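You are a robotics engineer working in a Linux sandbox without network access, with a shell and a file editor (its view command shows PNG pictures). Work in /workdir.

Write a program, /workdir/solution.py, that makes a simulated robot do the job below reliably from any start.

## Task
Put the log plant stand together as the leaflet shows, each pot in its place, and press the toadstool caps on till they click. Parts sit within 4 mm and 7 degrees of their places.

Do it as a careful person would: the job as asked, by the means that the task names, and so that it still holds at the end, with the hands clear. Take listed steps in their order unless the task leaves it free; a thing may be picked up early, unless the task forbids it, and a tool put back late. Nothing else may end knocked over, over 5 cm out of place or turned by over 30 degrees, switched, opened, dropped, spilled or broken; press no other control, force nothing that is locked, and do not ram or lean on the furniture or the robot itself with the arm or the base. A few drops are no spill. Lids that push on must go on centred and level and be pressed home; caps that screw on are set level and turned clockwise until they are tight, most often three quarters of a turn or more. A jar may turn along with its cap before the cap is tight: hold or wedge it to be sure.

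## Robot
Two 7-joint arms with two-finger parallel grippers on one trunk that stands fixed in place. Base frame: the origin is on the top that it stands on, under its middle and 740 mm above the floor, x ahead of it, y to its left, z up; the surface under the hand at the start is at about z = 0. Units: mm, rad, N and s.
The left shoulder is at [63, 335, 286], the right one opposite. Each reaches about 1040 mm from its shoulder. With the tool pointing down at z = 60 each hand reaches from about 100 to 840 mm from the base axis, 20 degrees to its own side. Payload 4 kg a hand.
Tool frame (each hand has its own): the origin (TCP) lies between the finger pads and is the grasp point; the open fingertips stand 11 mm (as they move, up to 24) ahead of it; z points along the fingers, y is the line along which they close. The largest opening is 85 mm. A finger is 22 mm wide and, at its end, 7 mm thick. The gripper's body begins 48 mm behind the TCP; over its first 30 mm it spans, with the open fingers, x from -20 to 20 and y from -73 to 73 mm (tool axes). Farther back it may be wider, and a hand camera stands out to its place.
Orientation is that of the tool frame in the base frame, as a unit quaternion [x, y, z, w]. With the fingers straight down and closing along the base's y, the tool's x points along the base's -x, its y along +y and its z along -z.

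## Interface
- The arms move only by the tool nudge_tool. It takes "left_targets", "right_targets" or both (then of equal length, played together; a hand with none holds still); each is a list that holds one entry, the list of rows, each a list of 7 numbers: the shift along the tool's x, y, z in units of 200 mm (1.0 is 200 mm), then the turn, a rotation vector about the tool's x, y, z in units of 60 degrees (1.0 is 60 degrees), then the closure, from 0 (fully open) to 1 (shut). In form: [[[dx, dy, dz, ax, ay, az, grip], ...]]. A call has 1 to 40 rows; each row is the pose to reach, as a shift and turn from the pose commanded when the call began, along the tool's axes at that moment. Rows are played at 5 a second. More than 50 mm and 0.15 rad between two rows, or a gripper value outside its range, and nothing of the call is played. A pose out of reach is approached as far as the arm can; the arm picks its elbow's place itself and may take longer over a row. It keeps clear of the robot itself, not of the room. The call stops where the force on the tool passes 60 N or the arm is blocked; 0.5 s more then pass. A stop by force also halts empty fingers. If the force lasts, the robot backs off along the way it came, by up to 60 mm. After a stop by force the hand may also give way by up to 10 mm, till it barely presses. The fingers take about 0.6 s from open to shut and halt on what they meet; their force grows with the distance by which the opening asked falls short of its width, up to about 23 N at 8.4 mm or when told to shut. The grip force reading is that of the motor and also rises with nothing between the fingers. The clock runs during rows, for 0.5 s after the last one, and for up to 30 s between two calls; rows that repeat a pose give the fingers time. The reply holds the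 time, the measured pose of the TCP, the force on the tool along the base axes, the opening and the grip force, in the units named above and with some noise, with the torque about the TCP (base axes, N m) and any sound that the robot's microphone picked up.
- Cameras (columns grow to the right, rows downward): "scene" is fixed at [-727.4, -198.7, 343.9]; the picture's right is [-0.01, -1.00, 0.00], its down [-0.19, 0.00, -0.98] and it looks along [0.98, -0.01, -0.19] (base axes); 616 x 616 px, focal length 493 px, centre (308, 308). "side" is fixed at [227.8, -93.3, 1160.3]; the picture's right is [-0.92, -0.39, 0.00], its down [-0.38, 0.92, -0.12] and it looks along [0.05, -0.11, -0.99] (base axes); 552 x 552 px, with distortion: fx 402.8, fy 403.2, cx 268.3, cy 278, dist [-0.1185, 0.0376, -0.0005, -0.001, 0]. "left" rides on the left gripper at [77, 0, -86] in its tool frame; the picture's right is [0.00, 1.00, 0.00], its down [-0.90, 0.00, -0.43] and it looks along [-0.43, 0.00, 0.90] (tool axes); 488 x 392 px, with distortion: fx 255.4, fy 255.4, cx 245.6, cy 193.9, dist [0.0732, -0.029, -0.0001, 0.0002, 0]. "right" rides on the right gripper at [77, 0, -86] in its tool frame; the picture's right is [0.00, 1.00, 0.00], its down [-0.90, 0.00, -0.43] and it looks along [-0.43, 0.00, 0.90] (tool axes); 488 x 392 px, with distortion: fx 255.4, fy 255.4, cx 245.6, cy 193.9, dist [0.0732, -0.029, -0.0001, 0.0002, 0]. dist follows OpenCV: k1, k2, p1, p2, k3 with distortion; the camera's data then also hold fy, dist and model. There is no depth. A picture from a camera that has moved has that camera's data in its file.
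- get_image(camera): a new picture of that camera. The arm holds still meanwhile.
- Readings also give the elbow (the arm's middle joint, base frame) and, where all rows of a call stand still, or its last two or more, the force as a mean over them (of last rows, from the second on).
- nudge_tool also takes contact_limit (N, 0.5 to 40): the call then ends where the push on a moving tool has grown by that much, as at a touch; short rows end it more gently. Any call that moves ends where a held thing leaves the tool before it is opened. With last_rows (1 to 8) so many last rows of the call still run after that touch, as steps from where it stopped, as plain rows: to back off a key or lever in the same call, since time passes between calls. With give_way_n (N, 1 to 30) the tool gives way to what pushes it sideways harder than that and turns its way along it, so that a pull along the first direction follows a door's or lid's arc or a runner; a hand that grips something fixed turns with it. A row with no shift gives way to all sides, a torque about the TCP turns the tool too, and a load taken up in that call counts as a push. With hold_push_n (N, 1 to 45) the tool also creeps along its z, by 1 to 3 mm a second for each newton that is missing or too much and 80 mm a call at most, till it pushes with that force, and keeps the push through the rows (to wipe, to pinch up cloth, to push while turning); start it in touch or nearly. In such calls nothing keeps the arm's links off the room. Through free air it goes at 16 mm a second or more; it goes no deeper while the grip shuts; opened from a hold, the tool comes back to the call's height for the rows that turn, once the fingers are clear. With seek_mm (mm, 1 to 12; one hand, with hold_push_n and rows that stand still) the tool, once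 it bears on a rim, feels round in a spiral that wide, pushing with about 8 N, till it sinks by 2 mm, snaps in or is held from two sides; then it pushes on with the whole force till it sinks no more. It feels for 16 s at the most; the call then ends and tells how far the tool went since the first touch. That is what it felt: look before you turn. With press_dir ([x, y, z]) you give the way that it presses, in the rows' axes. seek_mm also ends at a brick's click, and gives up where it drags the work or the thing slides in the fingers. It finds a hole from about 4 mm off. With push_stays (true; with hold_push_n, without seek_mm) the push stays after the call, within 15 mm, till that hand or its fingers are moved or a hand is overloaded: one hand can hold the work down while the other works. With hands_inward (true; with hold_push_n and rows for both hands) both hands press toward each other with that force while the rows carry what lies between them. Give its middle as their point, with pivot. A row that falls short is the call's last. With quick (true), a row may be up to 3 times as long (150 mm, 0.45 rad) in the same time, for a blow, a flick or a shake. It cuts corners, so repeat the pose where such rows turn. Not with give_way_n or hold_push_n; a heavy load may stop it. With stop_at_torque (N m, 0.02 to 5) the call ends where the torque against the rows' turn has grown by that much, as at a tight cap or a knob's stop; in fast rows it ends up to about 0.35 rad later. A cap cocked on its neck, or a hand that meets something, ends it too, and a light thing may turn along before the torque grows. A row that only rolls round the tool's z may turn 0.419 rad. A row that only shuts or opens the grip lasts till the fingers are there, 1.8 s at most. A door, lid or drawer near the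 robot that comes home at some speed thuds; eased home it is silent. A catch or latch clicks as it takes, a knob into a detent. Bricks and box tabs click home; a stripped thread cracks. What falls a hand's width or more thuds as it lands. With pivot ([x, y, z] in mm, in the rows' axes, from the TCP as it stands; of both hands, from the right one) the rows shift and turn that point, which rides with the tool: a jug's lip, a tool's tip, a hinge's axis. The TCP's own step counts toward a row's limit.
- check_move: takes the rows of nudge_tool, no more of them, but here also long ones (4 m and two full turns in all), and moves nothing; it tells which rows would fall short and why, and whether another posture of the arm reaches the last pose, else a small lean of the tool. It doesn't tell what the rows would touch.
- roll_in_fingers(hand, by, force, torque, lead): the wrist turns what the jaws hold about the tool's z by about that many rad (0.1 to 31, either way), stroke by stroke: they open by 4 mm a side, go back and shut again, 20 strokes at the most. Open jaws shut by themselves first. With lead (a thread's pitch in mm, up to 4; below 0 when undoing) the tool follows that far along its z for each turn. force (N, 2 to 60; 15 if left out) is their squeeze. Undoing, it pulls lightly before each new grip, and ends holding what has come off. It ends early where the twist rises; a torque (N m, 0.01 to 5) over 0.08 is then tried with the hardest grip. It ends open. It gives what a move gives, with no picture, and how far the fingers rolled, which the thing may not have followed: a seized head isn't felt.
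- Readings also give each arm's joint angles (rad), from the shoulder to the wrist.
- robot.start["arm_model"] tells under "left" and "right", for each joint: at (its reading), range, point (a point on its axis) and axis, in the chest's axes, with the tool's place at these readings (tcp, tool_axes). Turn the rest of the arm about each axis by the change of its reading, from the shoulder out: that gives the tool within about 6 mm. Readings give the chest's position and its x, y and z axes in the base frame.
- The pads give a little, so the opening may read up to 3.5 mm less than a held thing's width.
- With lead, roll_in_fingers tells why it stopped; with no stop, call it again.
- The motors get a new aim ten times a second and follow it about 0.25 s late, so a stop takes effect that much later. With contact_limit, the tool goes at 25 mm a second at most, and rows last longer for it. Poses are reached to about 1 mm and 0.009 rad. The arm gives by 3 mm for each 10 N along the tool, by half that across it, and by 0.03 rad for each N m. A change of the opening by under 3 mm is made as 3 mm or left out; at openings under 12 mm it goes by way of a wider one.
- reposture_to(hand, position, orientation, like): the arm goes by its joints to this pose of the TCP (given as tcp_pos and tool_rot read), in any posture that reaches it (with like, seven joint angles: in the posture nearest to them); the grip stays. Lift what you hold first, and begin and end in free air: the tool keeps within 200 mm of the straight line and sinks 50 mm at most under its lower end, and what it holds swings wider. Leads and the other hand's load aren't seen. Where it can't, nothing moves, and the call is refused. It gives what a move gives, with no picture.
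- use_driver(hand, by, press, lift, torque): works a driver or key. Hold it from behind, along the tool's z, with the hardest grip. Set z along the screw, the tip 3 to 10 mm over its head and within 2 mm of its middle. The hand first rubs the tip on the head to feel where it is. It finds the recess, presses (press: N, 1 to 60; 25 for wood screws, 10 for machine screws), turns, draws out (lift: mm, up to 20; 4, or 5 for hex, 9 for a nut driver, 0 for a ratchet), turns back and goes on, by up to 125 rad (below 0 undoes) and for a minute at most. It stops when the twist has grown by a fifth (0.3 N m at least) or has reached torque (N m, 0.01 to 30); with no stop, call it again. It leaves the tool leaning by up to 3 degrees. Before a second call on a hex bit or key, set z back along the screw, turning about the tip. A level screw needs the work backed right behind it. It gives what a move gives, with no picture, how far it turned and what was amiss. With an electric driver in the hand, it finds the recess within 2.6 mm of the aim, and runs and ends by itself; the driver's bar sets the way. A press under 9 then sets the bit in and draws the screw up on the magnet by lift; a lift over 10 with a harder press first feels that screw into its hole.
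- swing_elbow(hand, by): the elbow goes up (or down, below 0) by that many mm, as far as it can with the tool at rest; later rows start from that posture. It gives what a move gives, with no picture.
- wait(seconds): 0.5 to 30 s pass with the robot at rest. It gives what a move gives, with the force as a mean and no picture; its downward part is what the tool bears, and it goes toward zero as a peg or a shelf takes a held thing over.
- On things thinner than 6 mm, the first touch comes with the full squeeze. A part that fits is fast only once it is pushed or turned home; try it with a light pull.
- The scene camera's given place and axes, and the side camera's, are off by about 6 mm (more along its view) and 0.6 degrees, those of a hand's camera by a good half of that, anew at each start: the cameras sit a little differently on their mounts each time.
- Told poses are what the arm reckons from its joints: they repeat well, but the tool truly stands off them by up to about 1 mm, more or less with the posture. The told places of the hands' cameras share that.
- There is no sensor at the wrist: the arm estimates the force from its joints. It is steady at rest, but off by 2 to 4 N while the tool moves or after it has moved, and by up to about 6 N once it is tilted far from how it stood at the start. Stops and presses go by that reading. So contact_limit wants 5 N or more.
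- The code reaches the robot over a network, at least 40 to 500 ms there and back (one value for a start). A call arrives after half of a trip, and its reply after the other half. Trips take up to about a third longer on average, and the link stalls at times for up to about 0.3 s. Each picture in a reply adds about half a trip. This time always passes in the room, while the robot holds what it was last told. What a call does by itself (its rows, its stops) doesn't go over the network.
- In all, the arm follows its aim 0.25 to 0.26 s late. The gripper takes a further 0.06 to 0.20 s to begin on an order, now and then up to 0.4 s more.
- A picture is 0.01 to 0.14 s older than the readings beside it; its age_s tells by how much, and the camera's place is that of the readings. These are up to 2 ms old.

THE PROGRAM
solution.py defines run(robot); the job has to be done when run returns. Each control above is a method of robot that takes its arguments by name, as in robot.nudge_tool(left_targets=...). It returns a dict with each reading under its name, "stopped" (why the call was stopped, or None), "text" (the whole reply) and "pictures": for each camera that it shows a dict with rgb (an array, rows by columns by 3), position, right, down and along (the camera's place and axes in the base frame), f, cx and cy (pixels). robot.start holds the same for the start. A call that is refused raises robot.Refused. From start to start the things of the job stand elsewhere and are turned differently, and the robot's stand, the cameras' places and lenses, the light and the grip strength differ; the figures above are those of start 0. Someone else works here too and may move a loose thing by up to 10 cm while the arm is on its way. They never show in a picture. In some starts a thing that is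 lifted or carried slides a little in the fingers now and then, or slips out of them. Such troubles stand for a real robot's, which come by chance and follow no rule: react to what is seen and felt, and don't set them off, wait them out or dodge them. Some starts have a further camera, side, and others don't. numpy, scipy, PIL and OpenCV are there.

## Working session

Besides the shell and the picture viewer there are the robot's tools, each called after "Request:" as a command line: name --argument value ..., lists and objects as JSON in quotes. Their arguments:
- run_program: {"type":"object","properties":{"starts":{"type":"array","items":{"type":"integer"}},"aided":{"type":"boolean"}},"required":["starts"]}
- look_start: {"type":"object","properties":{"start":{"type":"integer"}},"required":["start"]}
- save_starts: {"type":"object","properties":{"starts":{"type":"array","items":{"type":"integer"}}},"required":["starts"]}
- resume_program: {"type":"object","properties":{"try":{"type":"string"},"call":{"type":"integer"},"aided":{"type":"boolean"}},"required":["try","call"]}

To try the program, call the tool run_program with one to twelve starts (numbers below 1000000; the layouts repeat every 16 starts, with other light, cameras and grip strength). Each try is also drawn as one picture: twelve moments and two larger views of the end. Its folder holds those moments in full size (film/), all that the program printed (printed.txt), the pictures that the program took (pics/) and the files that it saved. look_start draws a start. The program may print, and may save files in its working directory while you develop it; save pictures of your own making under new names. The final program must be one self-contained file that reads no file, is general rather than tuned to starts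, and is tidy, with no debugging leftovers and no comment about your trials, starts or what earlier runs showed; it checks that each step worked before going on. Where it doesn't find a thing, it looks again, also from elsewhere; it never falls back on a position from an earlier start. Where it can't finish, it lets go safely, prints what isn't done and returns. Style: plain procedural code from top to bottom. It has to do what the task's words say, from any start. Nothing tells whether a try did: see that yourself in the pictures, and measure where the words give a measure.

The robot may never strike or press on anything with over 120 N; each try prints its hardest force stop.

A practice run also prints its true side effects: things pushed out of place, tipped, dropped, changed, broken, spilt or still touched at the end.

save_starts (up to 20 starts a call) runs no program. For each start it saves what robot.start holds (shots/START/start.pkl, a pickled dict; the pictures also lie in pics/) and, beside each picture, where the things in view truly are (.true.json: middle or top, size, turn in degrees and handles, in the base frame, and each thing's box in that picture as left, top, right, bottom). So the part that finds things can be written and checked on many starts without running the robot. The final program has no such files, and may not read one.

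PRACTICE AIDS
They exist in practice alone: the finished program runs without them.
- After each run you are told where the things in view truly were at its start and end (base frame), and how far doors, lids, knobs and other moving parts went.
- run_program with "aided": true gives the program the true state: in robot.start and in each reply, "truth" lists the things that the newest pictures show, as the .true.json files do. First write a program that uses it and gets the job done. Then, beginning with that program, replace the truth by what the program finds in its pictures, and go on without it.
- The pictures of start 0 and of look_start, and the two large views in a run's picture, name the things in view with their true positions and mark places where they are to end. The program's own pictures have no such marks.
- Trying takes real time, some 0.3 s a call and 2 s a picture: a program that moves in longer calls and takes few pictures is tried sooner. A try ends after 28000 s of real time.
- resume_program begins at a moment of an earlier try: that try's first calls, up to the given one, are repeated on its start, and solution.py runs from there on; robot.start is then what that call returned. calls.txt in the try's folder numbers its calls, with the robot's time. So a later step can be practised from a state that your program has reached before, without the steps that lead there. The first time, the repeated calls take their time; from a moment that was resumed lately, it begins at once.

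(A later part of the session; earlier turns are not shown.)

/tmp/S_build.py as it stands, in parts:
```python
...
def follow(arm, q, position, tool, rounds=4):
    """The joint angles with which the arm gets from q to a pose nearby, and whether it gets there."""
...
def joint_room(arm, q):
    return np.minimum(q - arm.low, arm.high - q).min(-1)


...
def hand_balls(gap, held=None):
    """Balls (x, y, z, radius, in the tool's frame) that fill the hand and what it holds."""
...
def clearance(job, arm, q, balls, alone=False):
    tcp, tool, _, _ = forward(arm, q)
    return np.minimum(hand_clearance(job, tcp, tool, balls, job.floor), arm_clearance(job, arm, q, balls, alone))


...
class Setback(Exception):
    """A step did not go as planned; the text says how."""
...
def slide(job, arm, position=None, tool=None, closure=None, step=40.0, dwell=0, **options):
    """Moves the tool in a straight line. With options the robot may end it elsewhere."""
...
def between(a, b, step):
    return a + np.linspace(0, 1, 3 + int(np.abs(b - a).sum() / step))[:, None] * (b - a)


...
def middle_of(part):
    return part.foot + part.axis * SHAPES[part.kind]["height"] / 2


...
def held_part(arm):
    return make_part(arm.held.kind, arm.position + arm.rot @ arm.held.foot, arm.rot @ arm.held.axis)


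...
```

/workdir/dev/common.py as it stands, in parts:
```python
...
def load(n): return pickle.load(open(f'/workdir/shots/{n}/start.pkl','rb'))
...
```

View /workdir/view/v.png

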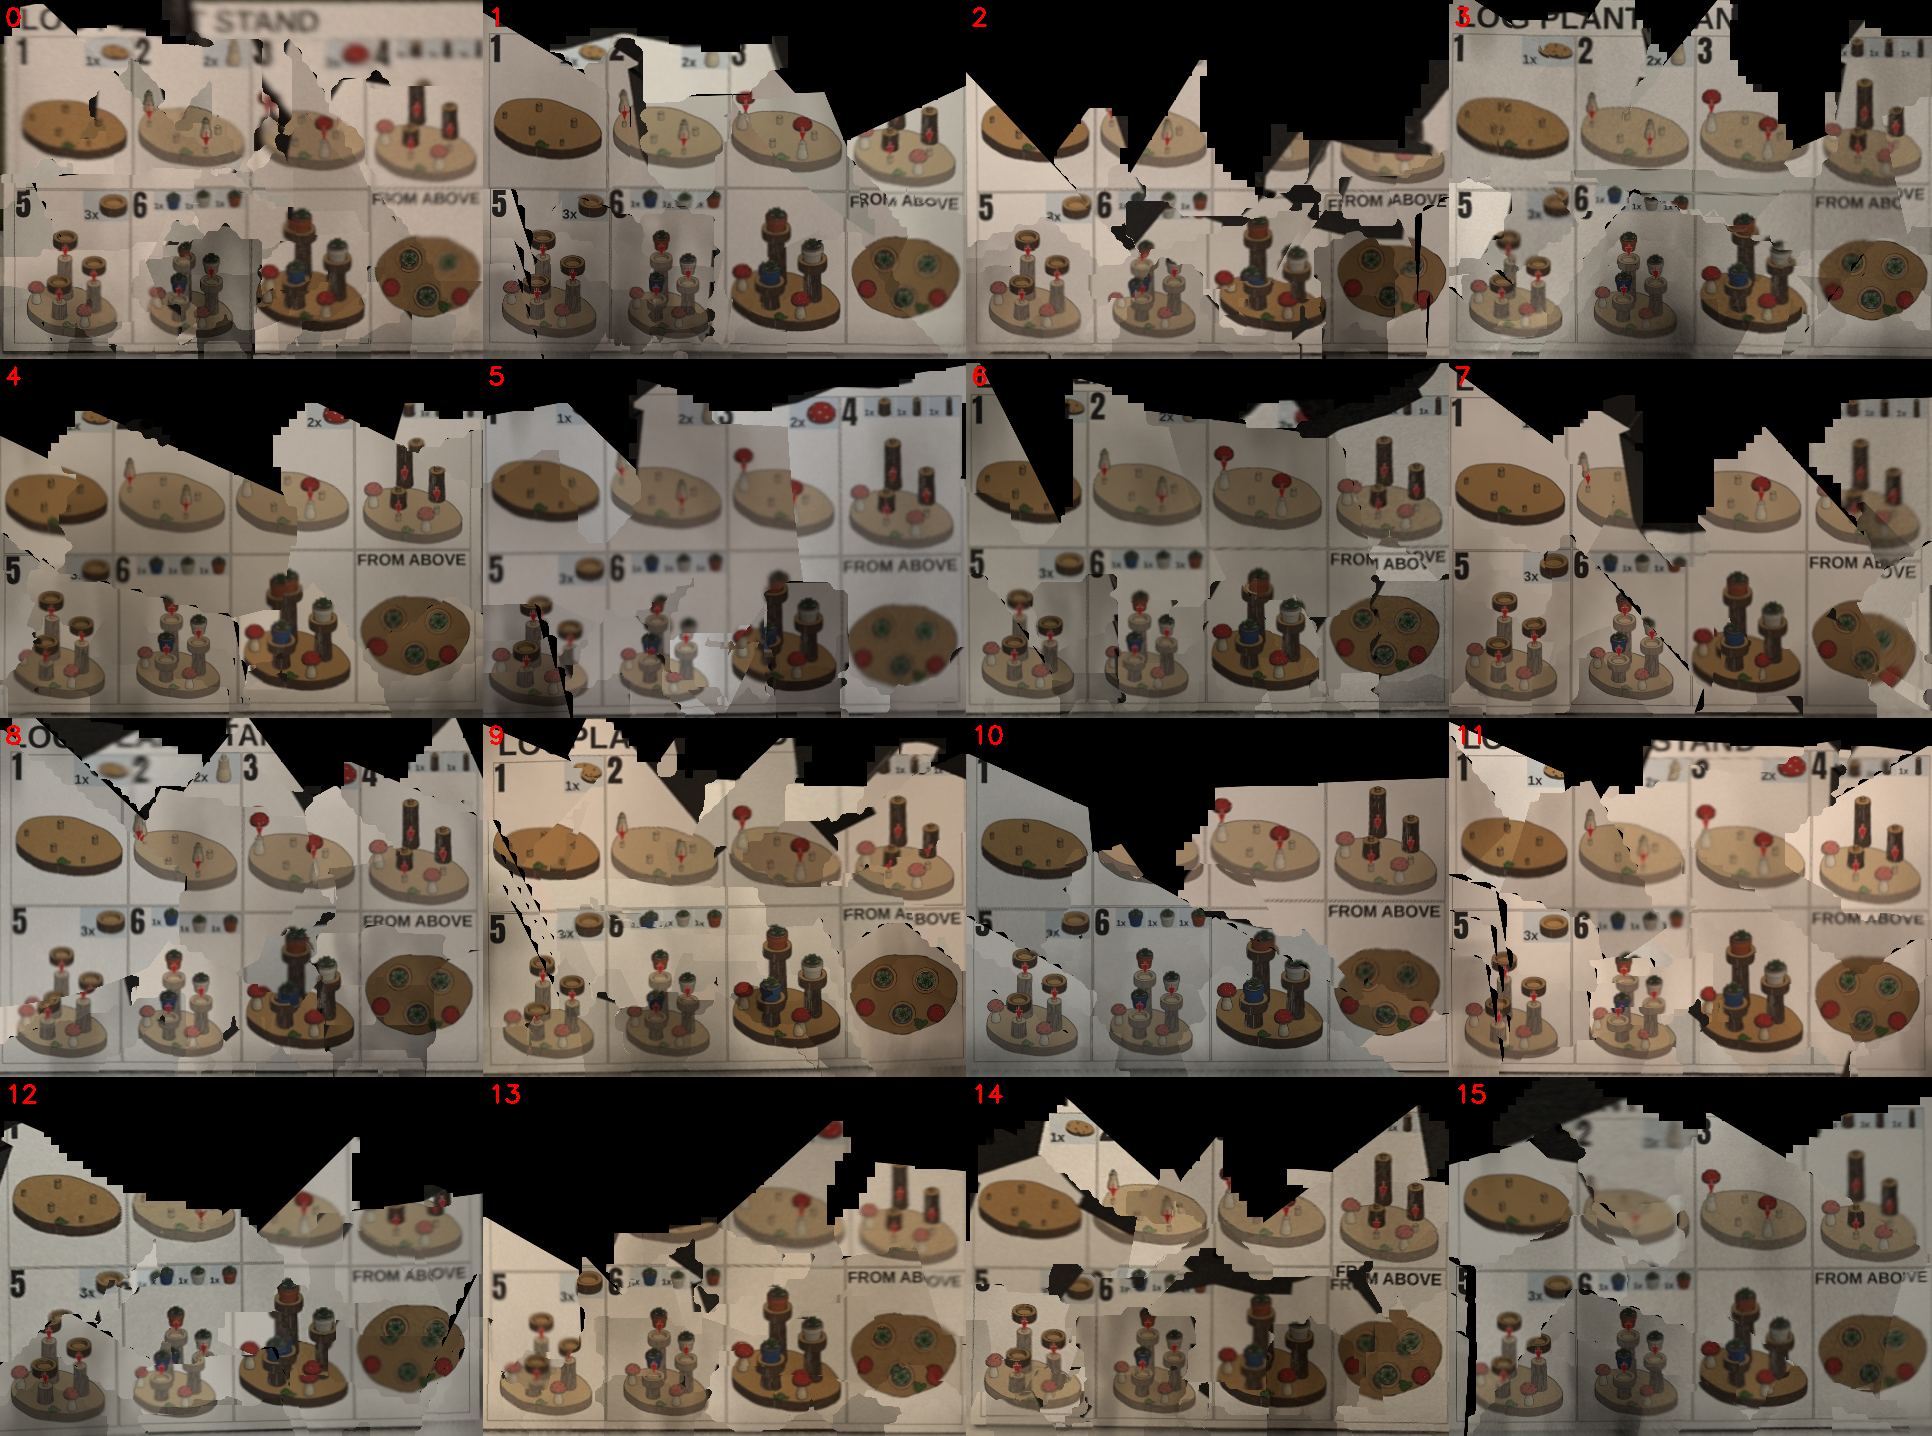

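View /workdir/runs/016_start56/film.png

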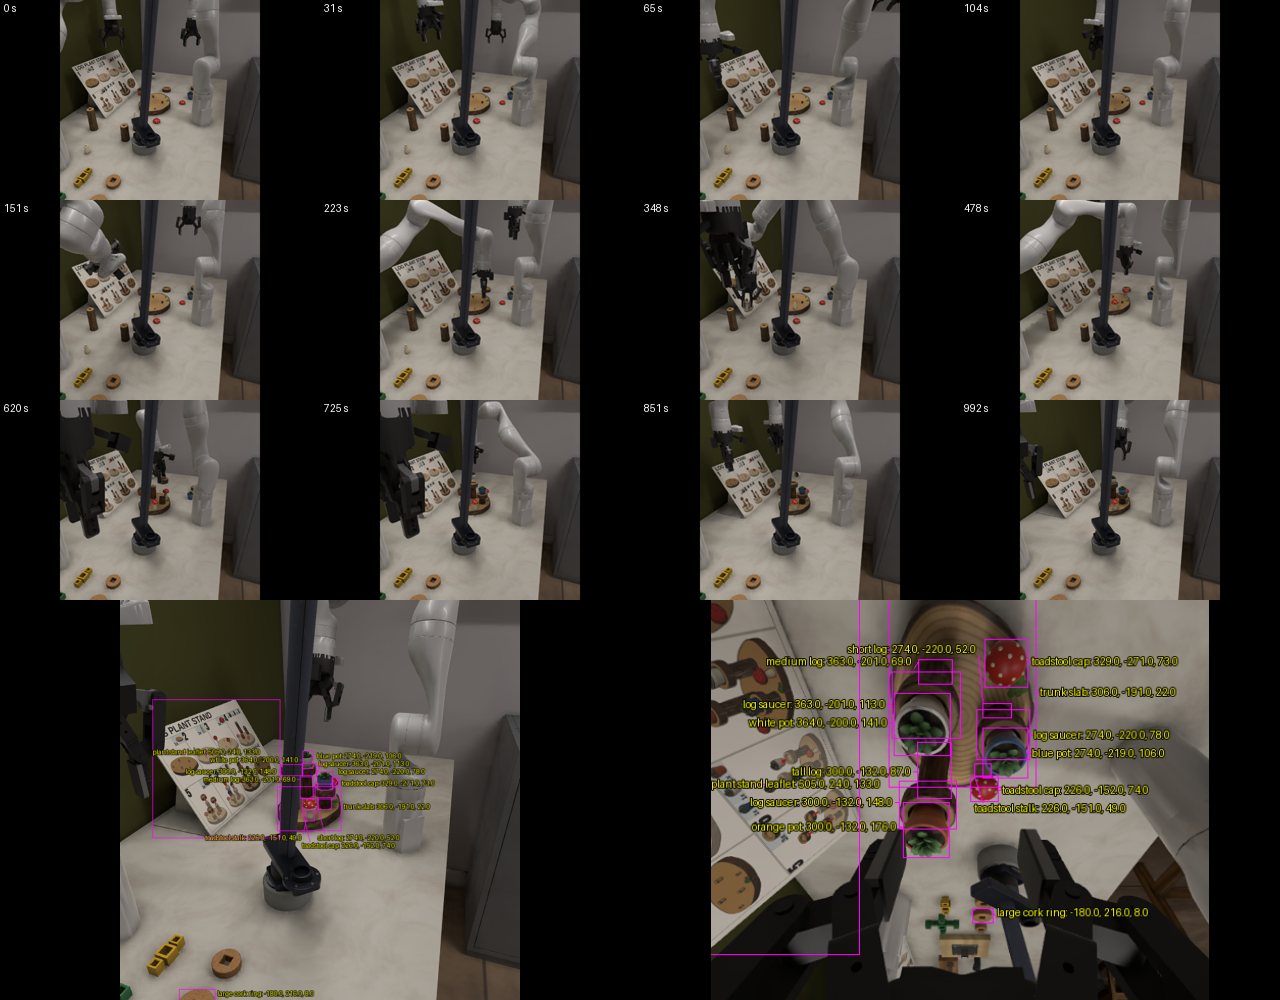

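```bash
cd /workdir; ls runs/016_start56/film; cat dev/e9.py; python - <<'E'
import pickle
L=pickle.load(open('/workdir/runs/016_start56/log.pkl','rb'))
for t in L[-1]['truth']: print(t)
E
```

```text
00_0s.png
01_31s.png
02_65s.png
03_104s.png
04_151s.png
05_223s.png
06_348s.png
07_478s.png
08_620s.png
09_725s.png
10_851s.png
11_992s.png


def run(robot):
    t=time.time(); robot=Spy(robot)
    job = SimpleNamespace(
        robot=robot, arms={hand: make_arm(robot.start, hand) for hand in HANDS}, random=np.random.default_rng(int(abs(robot.start['left_joint angles'][0]*1e3)+robot.start['pictures']['left']['rgb'].sum())),
        models={kind: make_model(shape["profile"]) for kind, shape in SHAPES.items()},
        leaflet=None, wall=None, wall_doubt=0.07, floor=130, slab=None, parts=[],
        ready=False, stale=False, checked=False, unease=0, clicks=0, tries=[0] * len(STEPS))
    G.job=job; take_readings(job, robot.start); R=job.random
    for arm in job.arms.values(): arm.aim, arm.aim_rot = arm.position, arm.rot
    try:
        for k in range(3):
            try: get_bearings(job); break
            except Setback as e: print('Setback',e); recover(job)
        job.unease=0
        kinds=['stalk','cap','saucer',R.choice(['short log','medium log','tall log']),R.choice(['blue pot','white pot','orange pot'])]
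        for kind in kinds:
            parts=[p for p in job.parts if p.kind==kind]
            part=parts[R.integers(len(parts))]
            try:
                if kind=='saucer' or 'pot' in kind:
                    t0,ri=((75,-0.6),(45,-1))[int(R.random()<0.4)] if kind=='saucer' else (45,-0.8)
                    way=go_over(job,[w for p in parts for arm in job.arms.values() for w in ways_to_take(job,arm,p,np.radians(t0))],open_gap(kind))
                    if way is None: continue
                    take(job,way); arm=way.arm
                    if arm.held is None: continue
                    way=go_over(job,ways_to_set(job,arm,arm.held,free_places(job),righted=ri))
                    if way is None: set_down(job,arm); continue
                    move(job, arm, way.position + 25 * UP, way.tool); slide(job, arm, way.position - 3 * UP, step=3, contact_limit=7)
                    part=held_part(arm); print('LAYING',say_part(part)); job.parts.append(part); release(job,arm); continue
                way=go_over(job,plan_grips(job,[part]),open_gap(kind))
                if way is None: continue
                take(job,way); arm=way.arm
                if arm.held is None: continue
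                for k in range(12):
                    lean=R.uniform(0.6,1.2) if kind in('cap','saucer') else R.uniform(0.3,0.7)
                    tool=arm.aim_rot@Rotation.from_rotvec([0,lean*R.choice([-1,1,1]),0]).as_matrix(); pos=arm.aim+[0,0,R.uniform(0,40)]
                    q=arm.q; good=True
                    for s in np.linspace(0,1,7)[1:]:
                        q,ok=follow(arm,q,arm.aim+s*(pos-arm.aim),arm.aim_rot@Rotation.from_rotvec(s*Rotation.from_matrix(arm.aim_rot.T@tool).as_rotvec()).as_matrix())
                        good&=bool(ok[0] and joint_room(arm,q)[0]>0.1 and clearance(job,arm,q,hand_balls(85,arm.held))[0]>10)
                    if good: slide(job,arm,pos,tool); break
                print('DROPPING',kind,middle_of(held_part(arm)).round(),'lean',np.degrees(np.arccos(held_part(arm).axis[2])).round())
                slide(job,arm,closure=0); arm.held=None; take_readings(job,robot.wait(seconds=2))
            except Setback as e: print('Setback',e); recover(job)
            if not any(part is p for p in job.parts): job.parts.append(part)
        job.stale=True; job.unease=0; print('RECOVERY',robot.last['time_s']); skip=[]; pushes=0
        for k in range(22):
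            if robot.last['time_s']>1300: break
            try:
                holder=next((a for a in job.arms.values() if a.held is not None),None)
                fallen=[p for p in job.parts if p.axis[2]<0.99 and p.kind not in skip]
                if job.stale and holder is None: take_stock(job); job.stale=False
                elif holder is not None: set_down(job,holder); print('  SET',say_part(job.parts[-1]))
                elif fallen:
                    print('>> fetch',say_part(fallen[0]),'pic',len(LOG)); G.stage='fetch'
                    way=go_over(job,plan_grips(job,fallen[:1]),open_gap(fallen[0].kind))
                    if way: print('  take tilt',np.degrees(righting_tilt(UP@way.tool)[0]).round()); take(job,way)
                    elif push_clear(job,fallen[:1]): print('PUSHED'); pushes+=1
                    else: print('STUCK'); skip.append(fallen[0].kind)
                else: break
            except Setback as e: print('Setback',e); recover(job)
        print('ENDED',robot.last['time_s'],missing_kinds(job),[say_part(p) for p in job.parts if p.axis[2]<0.99])
        if not pushes:
            try: part=job.parts[R.integers(len(job.parts))]; print('TEST PUSH',say_part(part),push_clear(job,[part])); look(job,'left'); look(job,'right')
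            except Setback as e: print('Setback',e); recover(job)
    except Exception: print('CRASH',traceback.format_exc())
    print('REAL %.0f'%(time.time()-t)); pickle.dump(LOG,open('log.pkl','wb')); print('\n'*3000)
{'name': 'trunk slab', 'centre': [306.0, -191.0, 22.0], 'size': [236.0, 177.0, 43.0], 'yaw': -43.0, 'tilt': 0, 'foot_top_z': [0.0, 43.0]}
{'name': 'tall log', 'centre': [300.0, -132.0, 87.0], 'size': [37.0, 35.0, 119.0], 'yaw': -105.0, 'tilt': 0, 'foot_top_z': [27.0, 146.0]}
{'name': 'log saucer', 'centre': [274.0, -220.0, 78.0], 'size': [58.0, 58.0, 22.0], 'yaw': -48.0, 'tilt': 0, 'foot_top_z': [67.0, 89.0]}
{'name': 'orange pot', 'centre': [300.0, -132.0, 176.0], 'size': [44.0, 44.0, 50.0], 'yaw': -178.0, 'tilt': 0, 'foot_top_z': [151.0, 201.0]}
{'name': 'medium log', 'centre': [363.0, -201.0, 69.0], 'size': [37.0, 35.0, 84.0], 'yaw': 159.0, 'tilt': 0, 'foot_top_z': [27.0, 111.0]}
{'name': 'log saucer', 'centre': [300.0, -132.0, 148.0], 'size': [58.0, 58.0, 22.0], 'yaw': -104.0, 'tilt': 0, 'foot_top_z': [137.0, 159.0]}
{'name': 'white pot', 'centre': [364.0, -200.0, 141.0], 'size': [44.0, 44.0, 50.0], 'yaw': -37.0, 'tilt': 0, 'foot_top_z': [116.0, 166.0]}
{'name': 'short log', 'centre': [274.0, -220.0, 52.0], 'size': [37.0, 35.0, 49.0], 'yaw': -10.0, 'tilt': 0, 'foot_top_z': [27.0, 76.0]}
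{'name': 'log saucer', 'centre': [363.0, -201.0, 113.0], 'size': [58.0, 58.0, 22.0], 'yaw': -155.0, 'tilt': 0, 'foot_top_z': [102.0, 124.0]}
{'name': 'blue pot', 'centre': [274.0, -219.0, 106.0], 'size': [44.0, 44.0, 50.0], 'yaw': 13.0, 'tilt': 0, 'foot_top_z': [81.0, 131.0]}
{'name': 'toadstool stalk', 'centre': [329.0, -271.0, 49.0], 'size': [22.0, 21.0, 44.0], 'yaw': 132.0, 'tilt': 0, 'foot_top_z': [27.0, 71.0]}
{'name': 'toadstool stalk', 'centre': [226.0, -151.0, 49.0], 'size': [22.0, 21.0, 44.0], 'yaw': 80.0, 'tilt': 0, 'foot_top_z': [27.0, 71.0]}
{'name': 'toadstool cap', 'centre': [329.0, -271.0, 73.0], 'size': [39.0, 37.0, 20.0], 'yaw': 99.0, 'tilt': 0, 'foot_top_z': [63.0, 83.0]}
{'name': 'toadstool cap', 'centre': [226.0, -152.0, 74.0], 'size': [39.0, 37.0, 20.0], 'yaw': 73.0, 'tilt': 0, 'foot_top_z': [64.0, 84.0]}
{'name': 'plant stand leaflet', 'centre': [505.0, 24.0, 133.0], 'size': [420.0, 193.0, 265.0], 'yaw': -45.0, 'tilt': 0, 'foot_top_z': [0.0, 265.0]}
{'name': 'large cork ring', 'centre': [-180.0, 216.0, 8.0], 'size': [58.0, 58.0, 16.0], 'yaw': -45.0, 'tilt': 0, 'foot_top_z': [0.0, 16.0]}
```

```bash
cd /workdir/dev; cat > k3.py <<'E'
import pickle,glob,re,sys,numpy as np
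for d in sorted(glob.glob('/workdir/runs/01[56]_*')):
    L=pickle.load(open(d+'/log.pkl','rb')); T=open(d+'/printed.txt').read().split('\n')
    snaps=[(int(l.split()[0]),l) for l in T if 'heard: snap' in l]
    for n,l in snaps:
        xy=np.array(eval(re.findall(r'\[.*?\]',l)[0]))[:2]; seq=[]
        for e in L:
            if e['n']>n-6:
                c=[t for t in e['truth'] if 'cap' in t['name'] and np.linalg.norm(np.array(t['centre'][:2])-xy)<15]
                if c: 
                    s='%s%d/%d'%('' if e['n']>n else 'b',c[0]['foot_top_z'][0],c[0]['tilt'])
                    if not seq or seq[-1]!=s: seq.append(s)
        print(d[-11:],' '.join(seq),'|',l.strip()[:150])
E
python k3.py
```

```text
015_start32 b85/0 b64/0 64/0 | 160 nudge l 271.3 [250.1, -113.1, 88.8] F [0.2, -1.3, 1.0] gap 51.6 0.1   ['heard: snap']
015_start32 63/0 | 232 nudge l 390.2 [347.0, -237.7, 106.6] F [-1.0, 3.1, 17.3] gap 0.0 30.9   ['heard: snap']
015_start33 b64/0 63/0 | 190 nudge l 294.3 [297.2, -109.1, 106.9] F [-2.0, 2.2, 19.9] gap 0.0 18.0   ['heard: snap']
015_start33 b85/0 b64/0 64/0 | 215 nudge l 329.7 [274.6, -260.1, 90.5] F [-0.8, 0.6, 1.5] gap 52.1 0.1   ['heard: snap']
015_start34 b64/0 63/0 | 164 nudge l 267.2 [218.6, -115.9, 107.2] F [-2.5, 4.3, 21.4] gap 0.0 29.7   ['heard: snap']
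015_start34 63/0 | 197 nudge l 305.8 [322.4, -234.2, 107.5] F [-1.8, 7.2, 18.6] gap 0.0 29.3   ['heard: snap']
015_start37 63/0 | 204 nudge l 360.0 [142.9, -146.6, 106.1] F [0.4, 3.6, 21.6] gap 0.0 29.1   ['heard: snap']
015_start37 63/0 | 252 nudge l 425.2 [237.0, -270.8, 105.9] F [0.3, 4.8, 17.2] gap 0.0 26.1   ['heard: snap']
015_start38 63/0 | 259 nudge l 466.3 [336.6, -202.2, 107.1] F [-3.0, 3.2, 19.9] gap 0.0 28.8   ['heard: snap']
015_start41 63/0 | 170 nudge l 302.3 [275.1, -147.2, 106.8] F [-2.7, 7.5, 22.0] gap 0.0 30.9   ['heard: snap']
015_start41 63/0 | 203 nudge l 341.8 [356.2, -280.1, 107.0] F [-4.1, 5.1, 16.2] gap 0.0 33.0   ['heard: snap']
015_start44 b85/0 b64/0 64/0 | 145 nudge r 215.5 [330.5, -52.6, 88.6] F [0.5, -0.5, 0.4] gap 52.5 0.1   ['heard: snap']
015_start44 b64/0 63/0 | 184 nudge l 276.6 [197.8, -138.7, 106.7] F [-1.7, 3.7, 21.2] gap 0.0 31.1   ['heard: snap']
015_start45 63/0 | 177 nudge l 346.4 [387.8, -168.0, 106.3] F [-1.7, 3.3, 17.8] gap 0.0 27.0   ['heard: snap']
015_start45 b64/0 63/0 | 217 nudge l 416.1 [291.8, -43.5, 106.6] F [-0.6, 1.6, 15.7] gap 0.0 24.6   ['heard: snap']
015_start46 b64/0 64/0 | 204 nudge l 377.0 [215.1, -78.1, 108.1] F [0.1, 0.6, 2.2] gap 0.0 15.7  {'contact_limit': 10} ['heard: snap'] STOP stopped in row 6 (left hand): conta
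015_start46 63/0 | 240 nudge l 425.8 [311.9, -201.8, 106.9] F [-3.7, 3.4, 21.1] gap 0.0 16.1   ['heard: snap']
015_start47 63/0 | 322 nudge l 822.1 [201.3, -309.4, 107.8] F [0.5, 4.5, 17.6] gap 0.0 18.6   ['heard: snap']
015_start47 63/0 | 361 nudge l 878.7 [332.3, -234.2, 107.0] F [-0.7, 5.1, 21.1] gap 0.0 23.8   ['heard: snap']
016_start49 b64/0 63/0 | 182 nudge l 273.8 [297.2, -107.1, 107.1] F [-1.8, 4.6, 21.0] gap 0.0 20.9   ['heard: snap']
016_start49 63/0 | 217 nudge l 314.0 [279.3, -263.5, 107.0] F [0.4, 3.9, 19.3] gap 0.0 21.3   ['heard: snap']
016_start51 63/0 | 182 nudge l 341.9 [195.9, -53.7, 106.9] F [-1.5, 3.9, 21.1] gap 0.0 28.6   ['heard: snap']
016_start51 b64/0 64/0 | 297 nudge r 554.1 [300.4, -167.7, 108.3] F [2.3, 0.1, 1.6] gap 0.0 28.4  {'contact_limit': 10} ['heard: snap'] STOP stopped in row 6 (right hand): con
016_start52 b64/0 63/0 | 188 nudge l 344.2 [214.4, -78.6, 106.4] F [0.7, 2.4, 19.6] gap 0.0 25.0   ['heard: snap']
016_start52 63/0 | 225 nudge l 396.8 [313.2, -200.7, 106.4] F [0.6, 3.7, 16.9] gap 0.0 25.3   ['heard: snap']
016_start53 63/0 | 225 nudge l 418.2 [143.9, -148.4, 106.9] F [2.6, 3.1, 20.8] gap 0.0 17.7   ['heard: snap']
016_start53 b85/0 b64/0 64/0 | 255 nudge r 466.4 [244.0, -268.2, 90.8] F [-1.6, -0.7, 3.4] gap 52.4 0.0   ['heard: snap']
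016_start54 b85/0 b69/0 63/0 | 193 nudge l 346.4 [332.7, -197.7, 89.7] F [0.3, -0.9, -1.1] gap 38.1 43.6  {'hold_push_n': 10, 'seek_mm': 4} ['the left tool went since the first touc
016_start54 b64/0 64/0 | 230 nudge r 396.3 [215.2, -291.0, 108.6] F [0.5, -0.7, 1.3] gap 0.0 33.9  {'contact_limit': 10} ['heard: snap'] STOP stopped in row 6 (right hand): co
016_start55 b64/0 63/0 | 213 nudge l 394.3 [188.5, -211.6, 106.8] F [-0.7, 4.3, 17.8] gap 0.0 26.9   ['heard: snap']
016_start55 b64/0 64/0 | 246 nudge r 441.4 [330.2, -141.5, 108.2] F [-0.8, -0.6, 2.6] gap 0.0 29.4  {'contact_limit': 10} ['heard: snap'] STOP stopped in row 6 (right hand): c
016_start56 b64/0 64/0 | 221 nudge l 419.8 [226.7, -151.6, 108.1] F [-2.5, 0.6, 1.6] gap 0.0 21.1  {'contact_limit': 10} ['heard: snap'] STOP stopped in row 6 (left hand): con
016_start56 63/0 | 261 nudge l 476.2 [330.3, -270.8, 107.2] F [-2.7, 4.5, 19.0] gap 0.0 18.1   ['heard: snap']
016_start58 63/0 | 176 nudge l 279.8 [298.3, -207.1, 106.6] F [-0.4, 3.1, 19.3] gap 0.0 33.8   ['heard: snap']
016_start58 63/0 | 215 nudge l 329.4 [280.8, -358.0, 107.3] F [1.2, 6.8, 18.7] gap 0.0 34.1   ['heard: snap']
016_start59 b64/0 63/0 | 191 nudge r 318.5 [312.9, -1.5, 107.1] F [-0.2, -2.2, 17.6] gap 0.0 28.3   ['heard: snap']
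016_start59 b85/0 b64/0 64/0 | 219 nudge l 357.6 [254.7, -149.5, 88.5] F [0.0, -0.1, 0.1] gap 52.4 0.2   ['heard: snap']
016_start63 63/0 | 211 nudge l 334.1 [202.2, -309.6, 107.4] F [-0.6, 4.7, 16.6] gap 0.0 24.4   ['heard: snap']
016_start63 63/0 | 245 nudge l 367.9 [332.0, -233.3, 106.7] F [-1.7, 5.5, 20.5] gap 0.0 25.0   ['heard: snap']
```

```bash
cd /workdir; sed -n 215,222p runs/016_start59/calls.txt | cut -c1-150; cat > solution.py <<'E'
def run(robot):
    def show():
        r=robot.get_image(camera='left')
        print([(t['name'],t['centre'],t['tilt']) for t in r['truth'] if 'toad' in t['name']])
    show()
    r=robot.nudge_tool(left_targets=[[[0,0,0,0,0,0,1]]]); print(r['left_finger_gap'])
    r=robot.nudge_tool(left_targets=[[[0,0,-k*0.02,0,0,0,1] for k in range(1,11)]]); print(r['text'][:300])
    show()
E
```

```text
215 352.2 s nudge_tool
216 354.3 s nudge_tool
217 356.0 s nudge_tool
218 356.2 s get_image
219 357.6 s nudge_tool
220 359.1 s nudge_tool
221 359.2 s get_image
222 361.3 s nudge_tool
```

Request:
resume_program --try "016_start59" --call 219 --aided true

```text
start 59: the program ran to its end; ended at 363 s after 4 calls; force stops 0; side effects: ps cap0 is still touched; picture: runs/017_start59/film.png
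truly, at the start (base frame, mm): trunk slab middle [315.0, -92.0, 22.0], turned -105.0 degrees; tall log middle [266.0, 118.0, 60.0], turned 173.0 degrees; log saucer middle [252.0, -324.0, 11.0], turned -144.0 degrees; orange pot middle [644.0, -301.0, 25.0], turned -77.0 degrees; medium log middle [184.0, -253.0, 42.0], turned 109.0 degrees; log saucer middle [436.0, -438.0, 11.0], turned 98.0 degrees; white pot middle [428.0, -303.0, 25.0], turned 87.0 degrees; short log middle [274.0, 223.0, 25.0], turned -129.0 degrees; log saucer middle [554.0, -501.0, 11.0], turned -146.0 degrees; blue pot middle [549.0, -177.0, 25.0], turned -143.0 degrees; toadstool stalk middle [34.0, 78.0, 22.0], turned -104.0 degrees; toadstool stalk middle [162.0, 112.0, 22.0], turned -155.0 degrees; toadstool cap middle [53.0, -103.0, 10.0], turned 93.0 degrees; toadstool cap middle [139.0, -8.0, 10.0], turned -59.0 degrees; plant stand leaflet middle [505.0, 95.0, 133.0], turned -45.0 degrees
truly, at the end (base frame, mm): trunk slab middle [315.0, -92.0, 22.0], turned -105.0 degrees; tall log middle [266.0, 118.0, 60.0], turned 173.0 degrees; log saucer middle [252.0, -324.0, 11.0], turned -144.0 degrees; orange pot middle [644.0, -301.0, 25.0], turned -77.0 degrees; medium log middle [184.0, -253.0, 42.0], turned 109.0 degrees; log saucer middle [436.0, -438.0, 11.0], turned 98.0 degrees; white pot middle [428.0, -303.0, 25.0], turned 87.0 degrees; short log middle [274.0, 223.0, 25.0], turned -129.0 degrees; log saucer middle [554.0, -501.0, 11.0], turned -146.0 degrees; blue pot middle [549.0, -177.0, 25.0], turned -143.0 degrees; toadstool stalk middle [255.0, -148.0, 89.0], turned -104.0 degrees; toadstool stalk middle [313.0, -3.0, 49.0], turned -170.0 degrees; toadstool cap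 middle [254.0, -149.0, 114.0], turned 127.0 degrees; toadstool cap middle [313.0, -3.0, 73.0], turned -89.0 degrees; plant stand leaflet middle [505.0, 95.0, 133.0], turned -45.0 degrees
[('toadstool stalk', [255.0, -148.0, 49.0], 0), ('toadstool stalk', [313.0, -3.0, 49.0], 0), ('toadstool cap', [255.0, -149.0, 74.0], 0), ('toadstool cap', [313.0, -3.0, 73.0], 0)]
38.4
time_s: 362.4
left_tcp_pos: [254.6, -149.4, 128.3]
left_tool_rot: [0.924, -0.383, -0.002, 0.0]
left_ft_force: [-0.4, -0.9, -2.3]
left_wrist_torque: [0.02, -0.17, 0.06]
left_finger_gap: 38.4
left_finger_force: 37.3
left_joint angles: [0.705, 0.85, -0.881, 1.491, 0.691, 1.134, -0.932]
left_elbow: [303
[('toadstool stalk', [255.0, -148.0, 89.0], 0), ('toadstool stalk', [313.0, -3.0, 49.0], 0), ('toadstool cap', [254.0, -149.0, 114.0], 0), ('toadstool cap', [313.0, -3.0, 73.0], 0)]
```

```bash
cd /workdir
cat > dev/inj.py <<'E'


# ---------------- forced drops
I=SimpleNamespace(R=None,left=3,p=0.3,kinds={'saucer':1.3,'cap':1.3})
_run_path=run_path
def run_path(job,arm,path):
    if I.R is None: I.R=np.random.default_rng(int(job.robot.start['pictures']['left']['rgb'].sum()))
    R=I.R
    if not(G.stage=='seat' and arm.held is not None and I.left>0 and R.random()<I.p*I.kinds.get(arm.held.kind,0.8)): return _run_path(job,arm,path)
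    I.left-=1; kind=arm.held.kind
    qs=np.vstack([between(a,b,0.05) for a,b in zip([arm.q]+path,path)]); f=max(0,R.uniform(-0.3,0.7)); k=int(f*len(qs))
    if k>2:
        ends=np.cumsum([len(between(a,b,0.05)) for a,b in zip([arm.q]+path,path)])
        _run_path(job,arm,[p for p,e in zip(path,ends) if e<k]+[qs[k]])
    for k in range(12):
        lean=R.uniform(0.5,1.2) if kind in('cap','saucer') else R.uniform(0.2,0.6)
        turn=np.array([0,lean*R.choice([-1,1,1]),0]); q=arm.q; good=True
        for s in np.linspace(0,1,7)[1:]:
            q,ok=follow(arm,q,arm.aim,arm.aim_rot@Rotation.from_rotvec(s*turn).as_matrix())
            good&=bool(ok[0] and joint_room(arm,q)[0]>0.1 and clearance(job,arm,q,hand_balls(85,arm.held))[0]>10)
        if good: slide(job,arm,arm.aim,arm.aim_rot@Rotation.from_rotvec(turn).as_matrix()); break
    print('INJECT',kind,middle_of(held_part(arm)).round(),'lean',np.degrees(np.arccos(held_part(arm).axis[2])).round())
    slide(job,arm,closure=0); slide(job,arm,closure=1)
    raise Setback('injected drop of the '+kind)
E
cat src/p*.py dev/spy.py dev/inj.py > solution.py; python -c "import solution"
```

```text
(no output)
```

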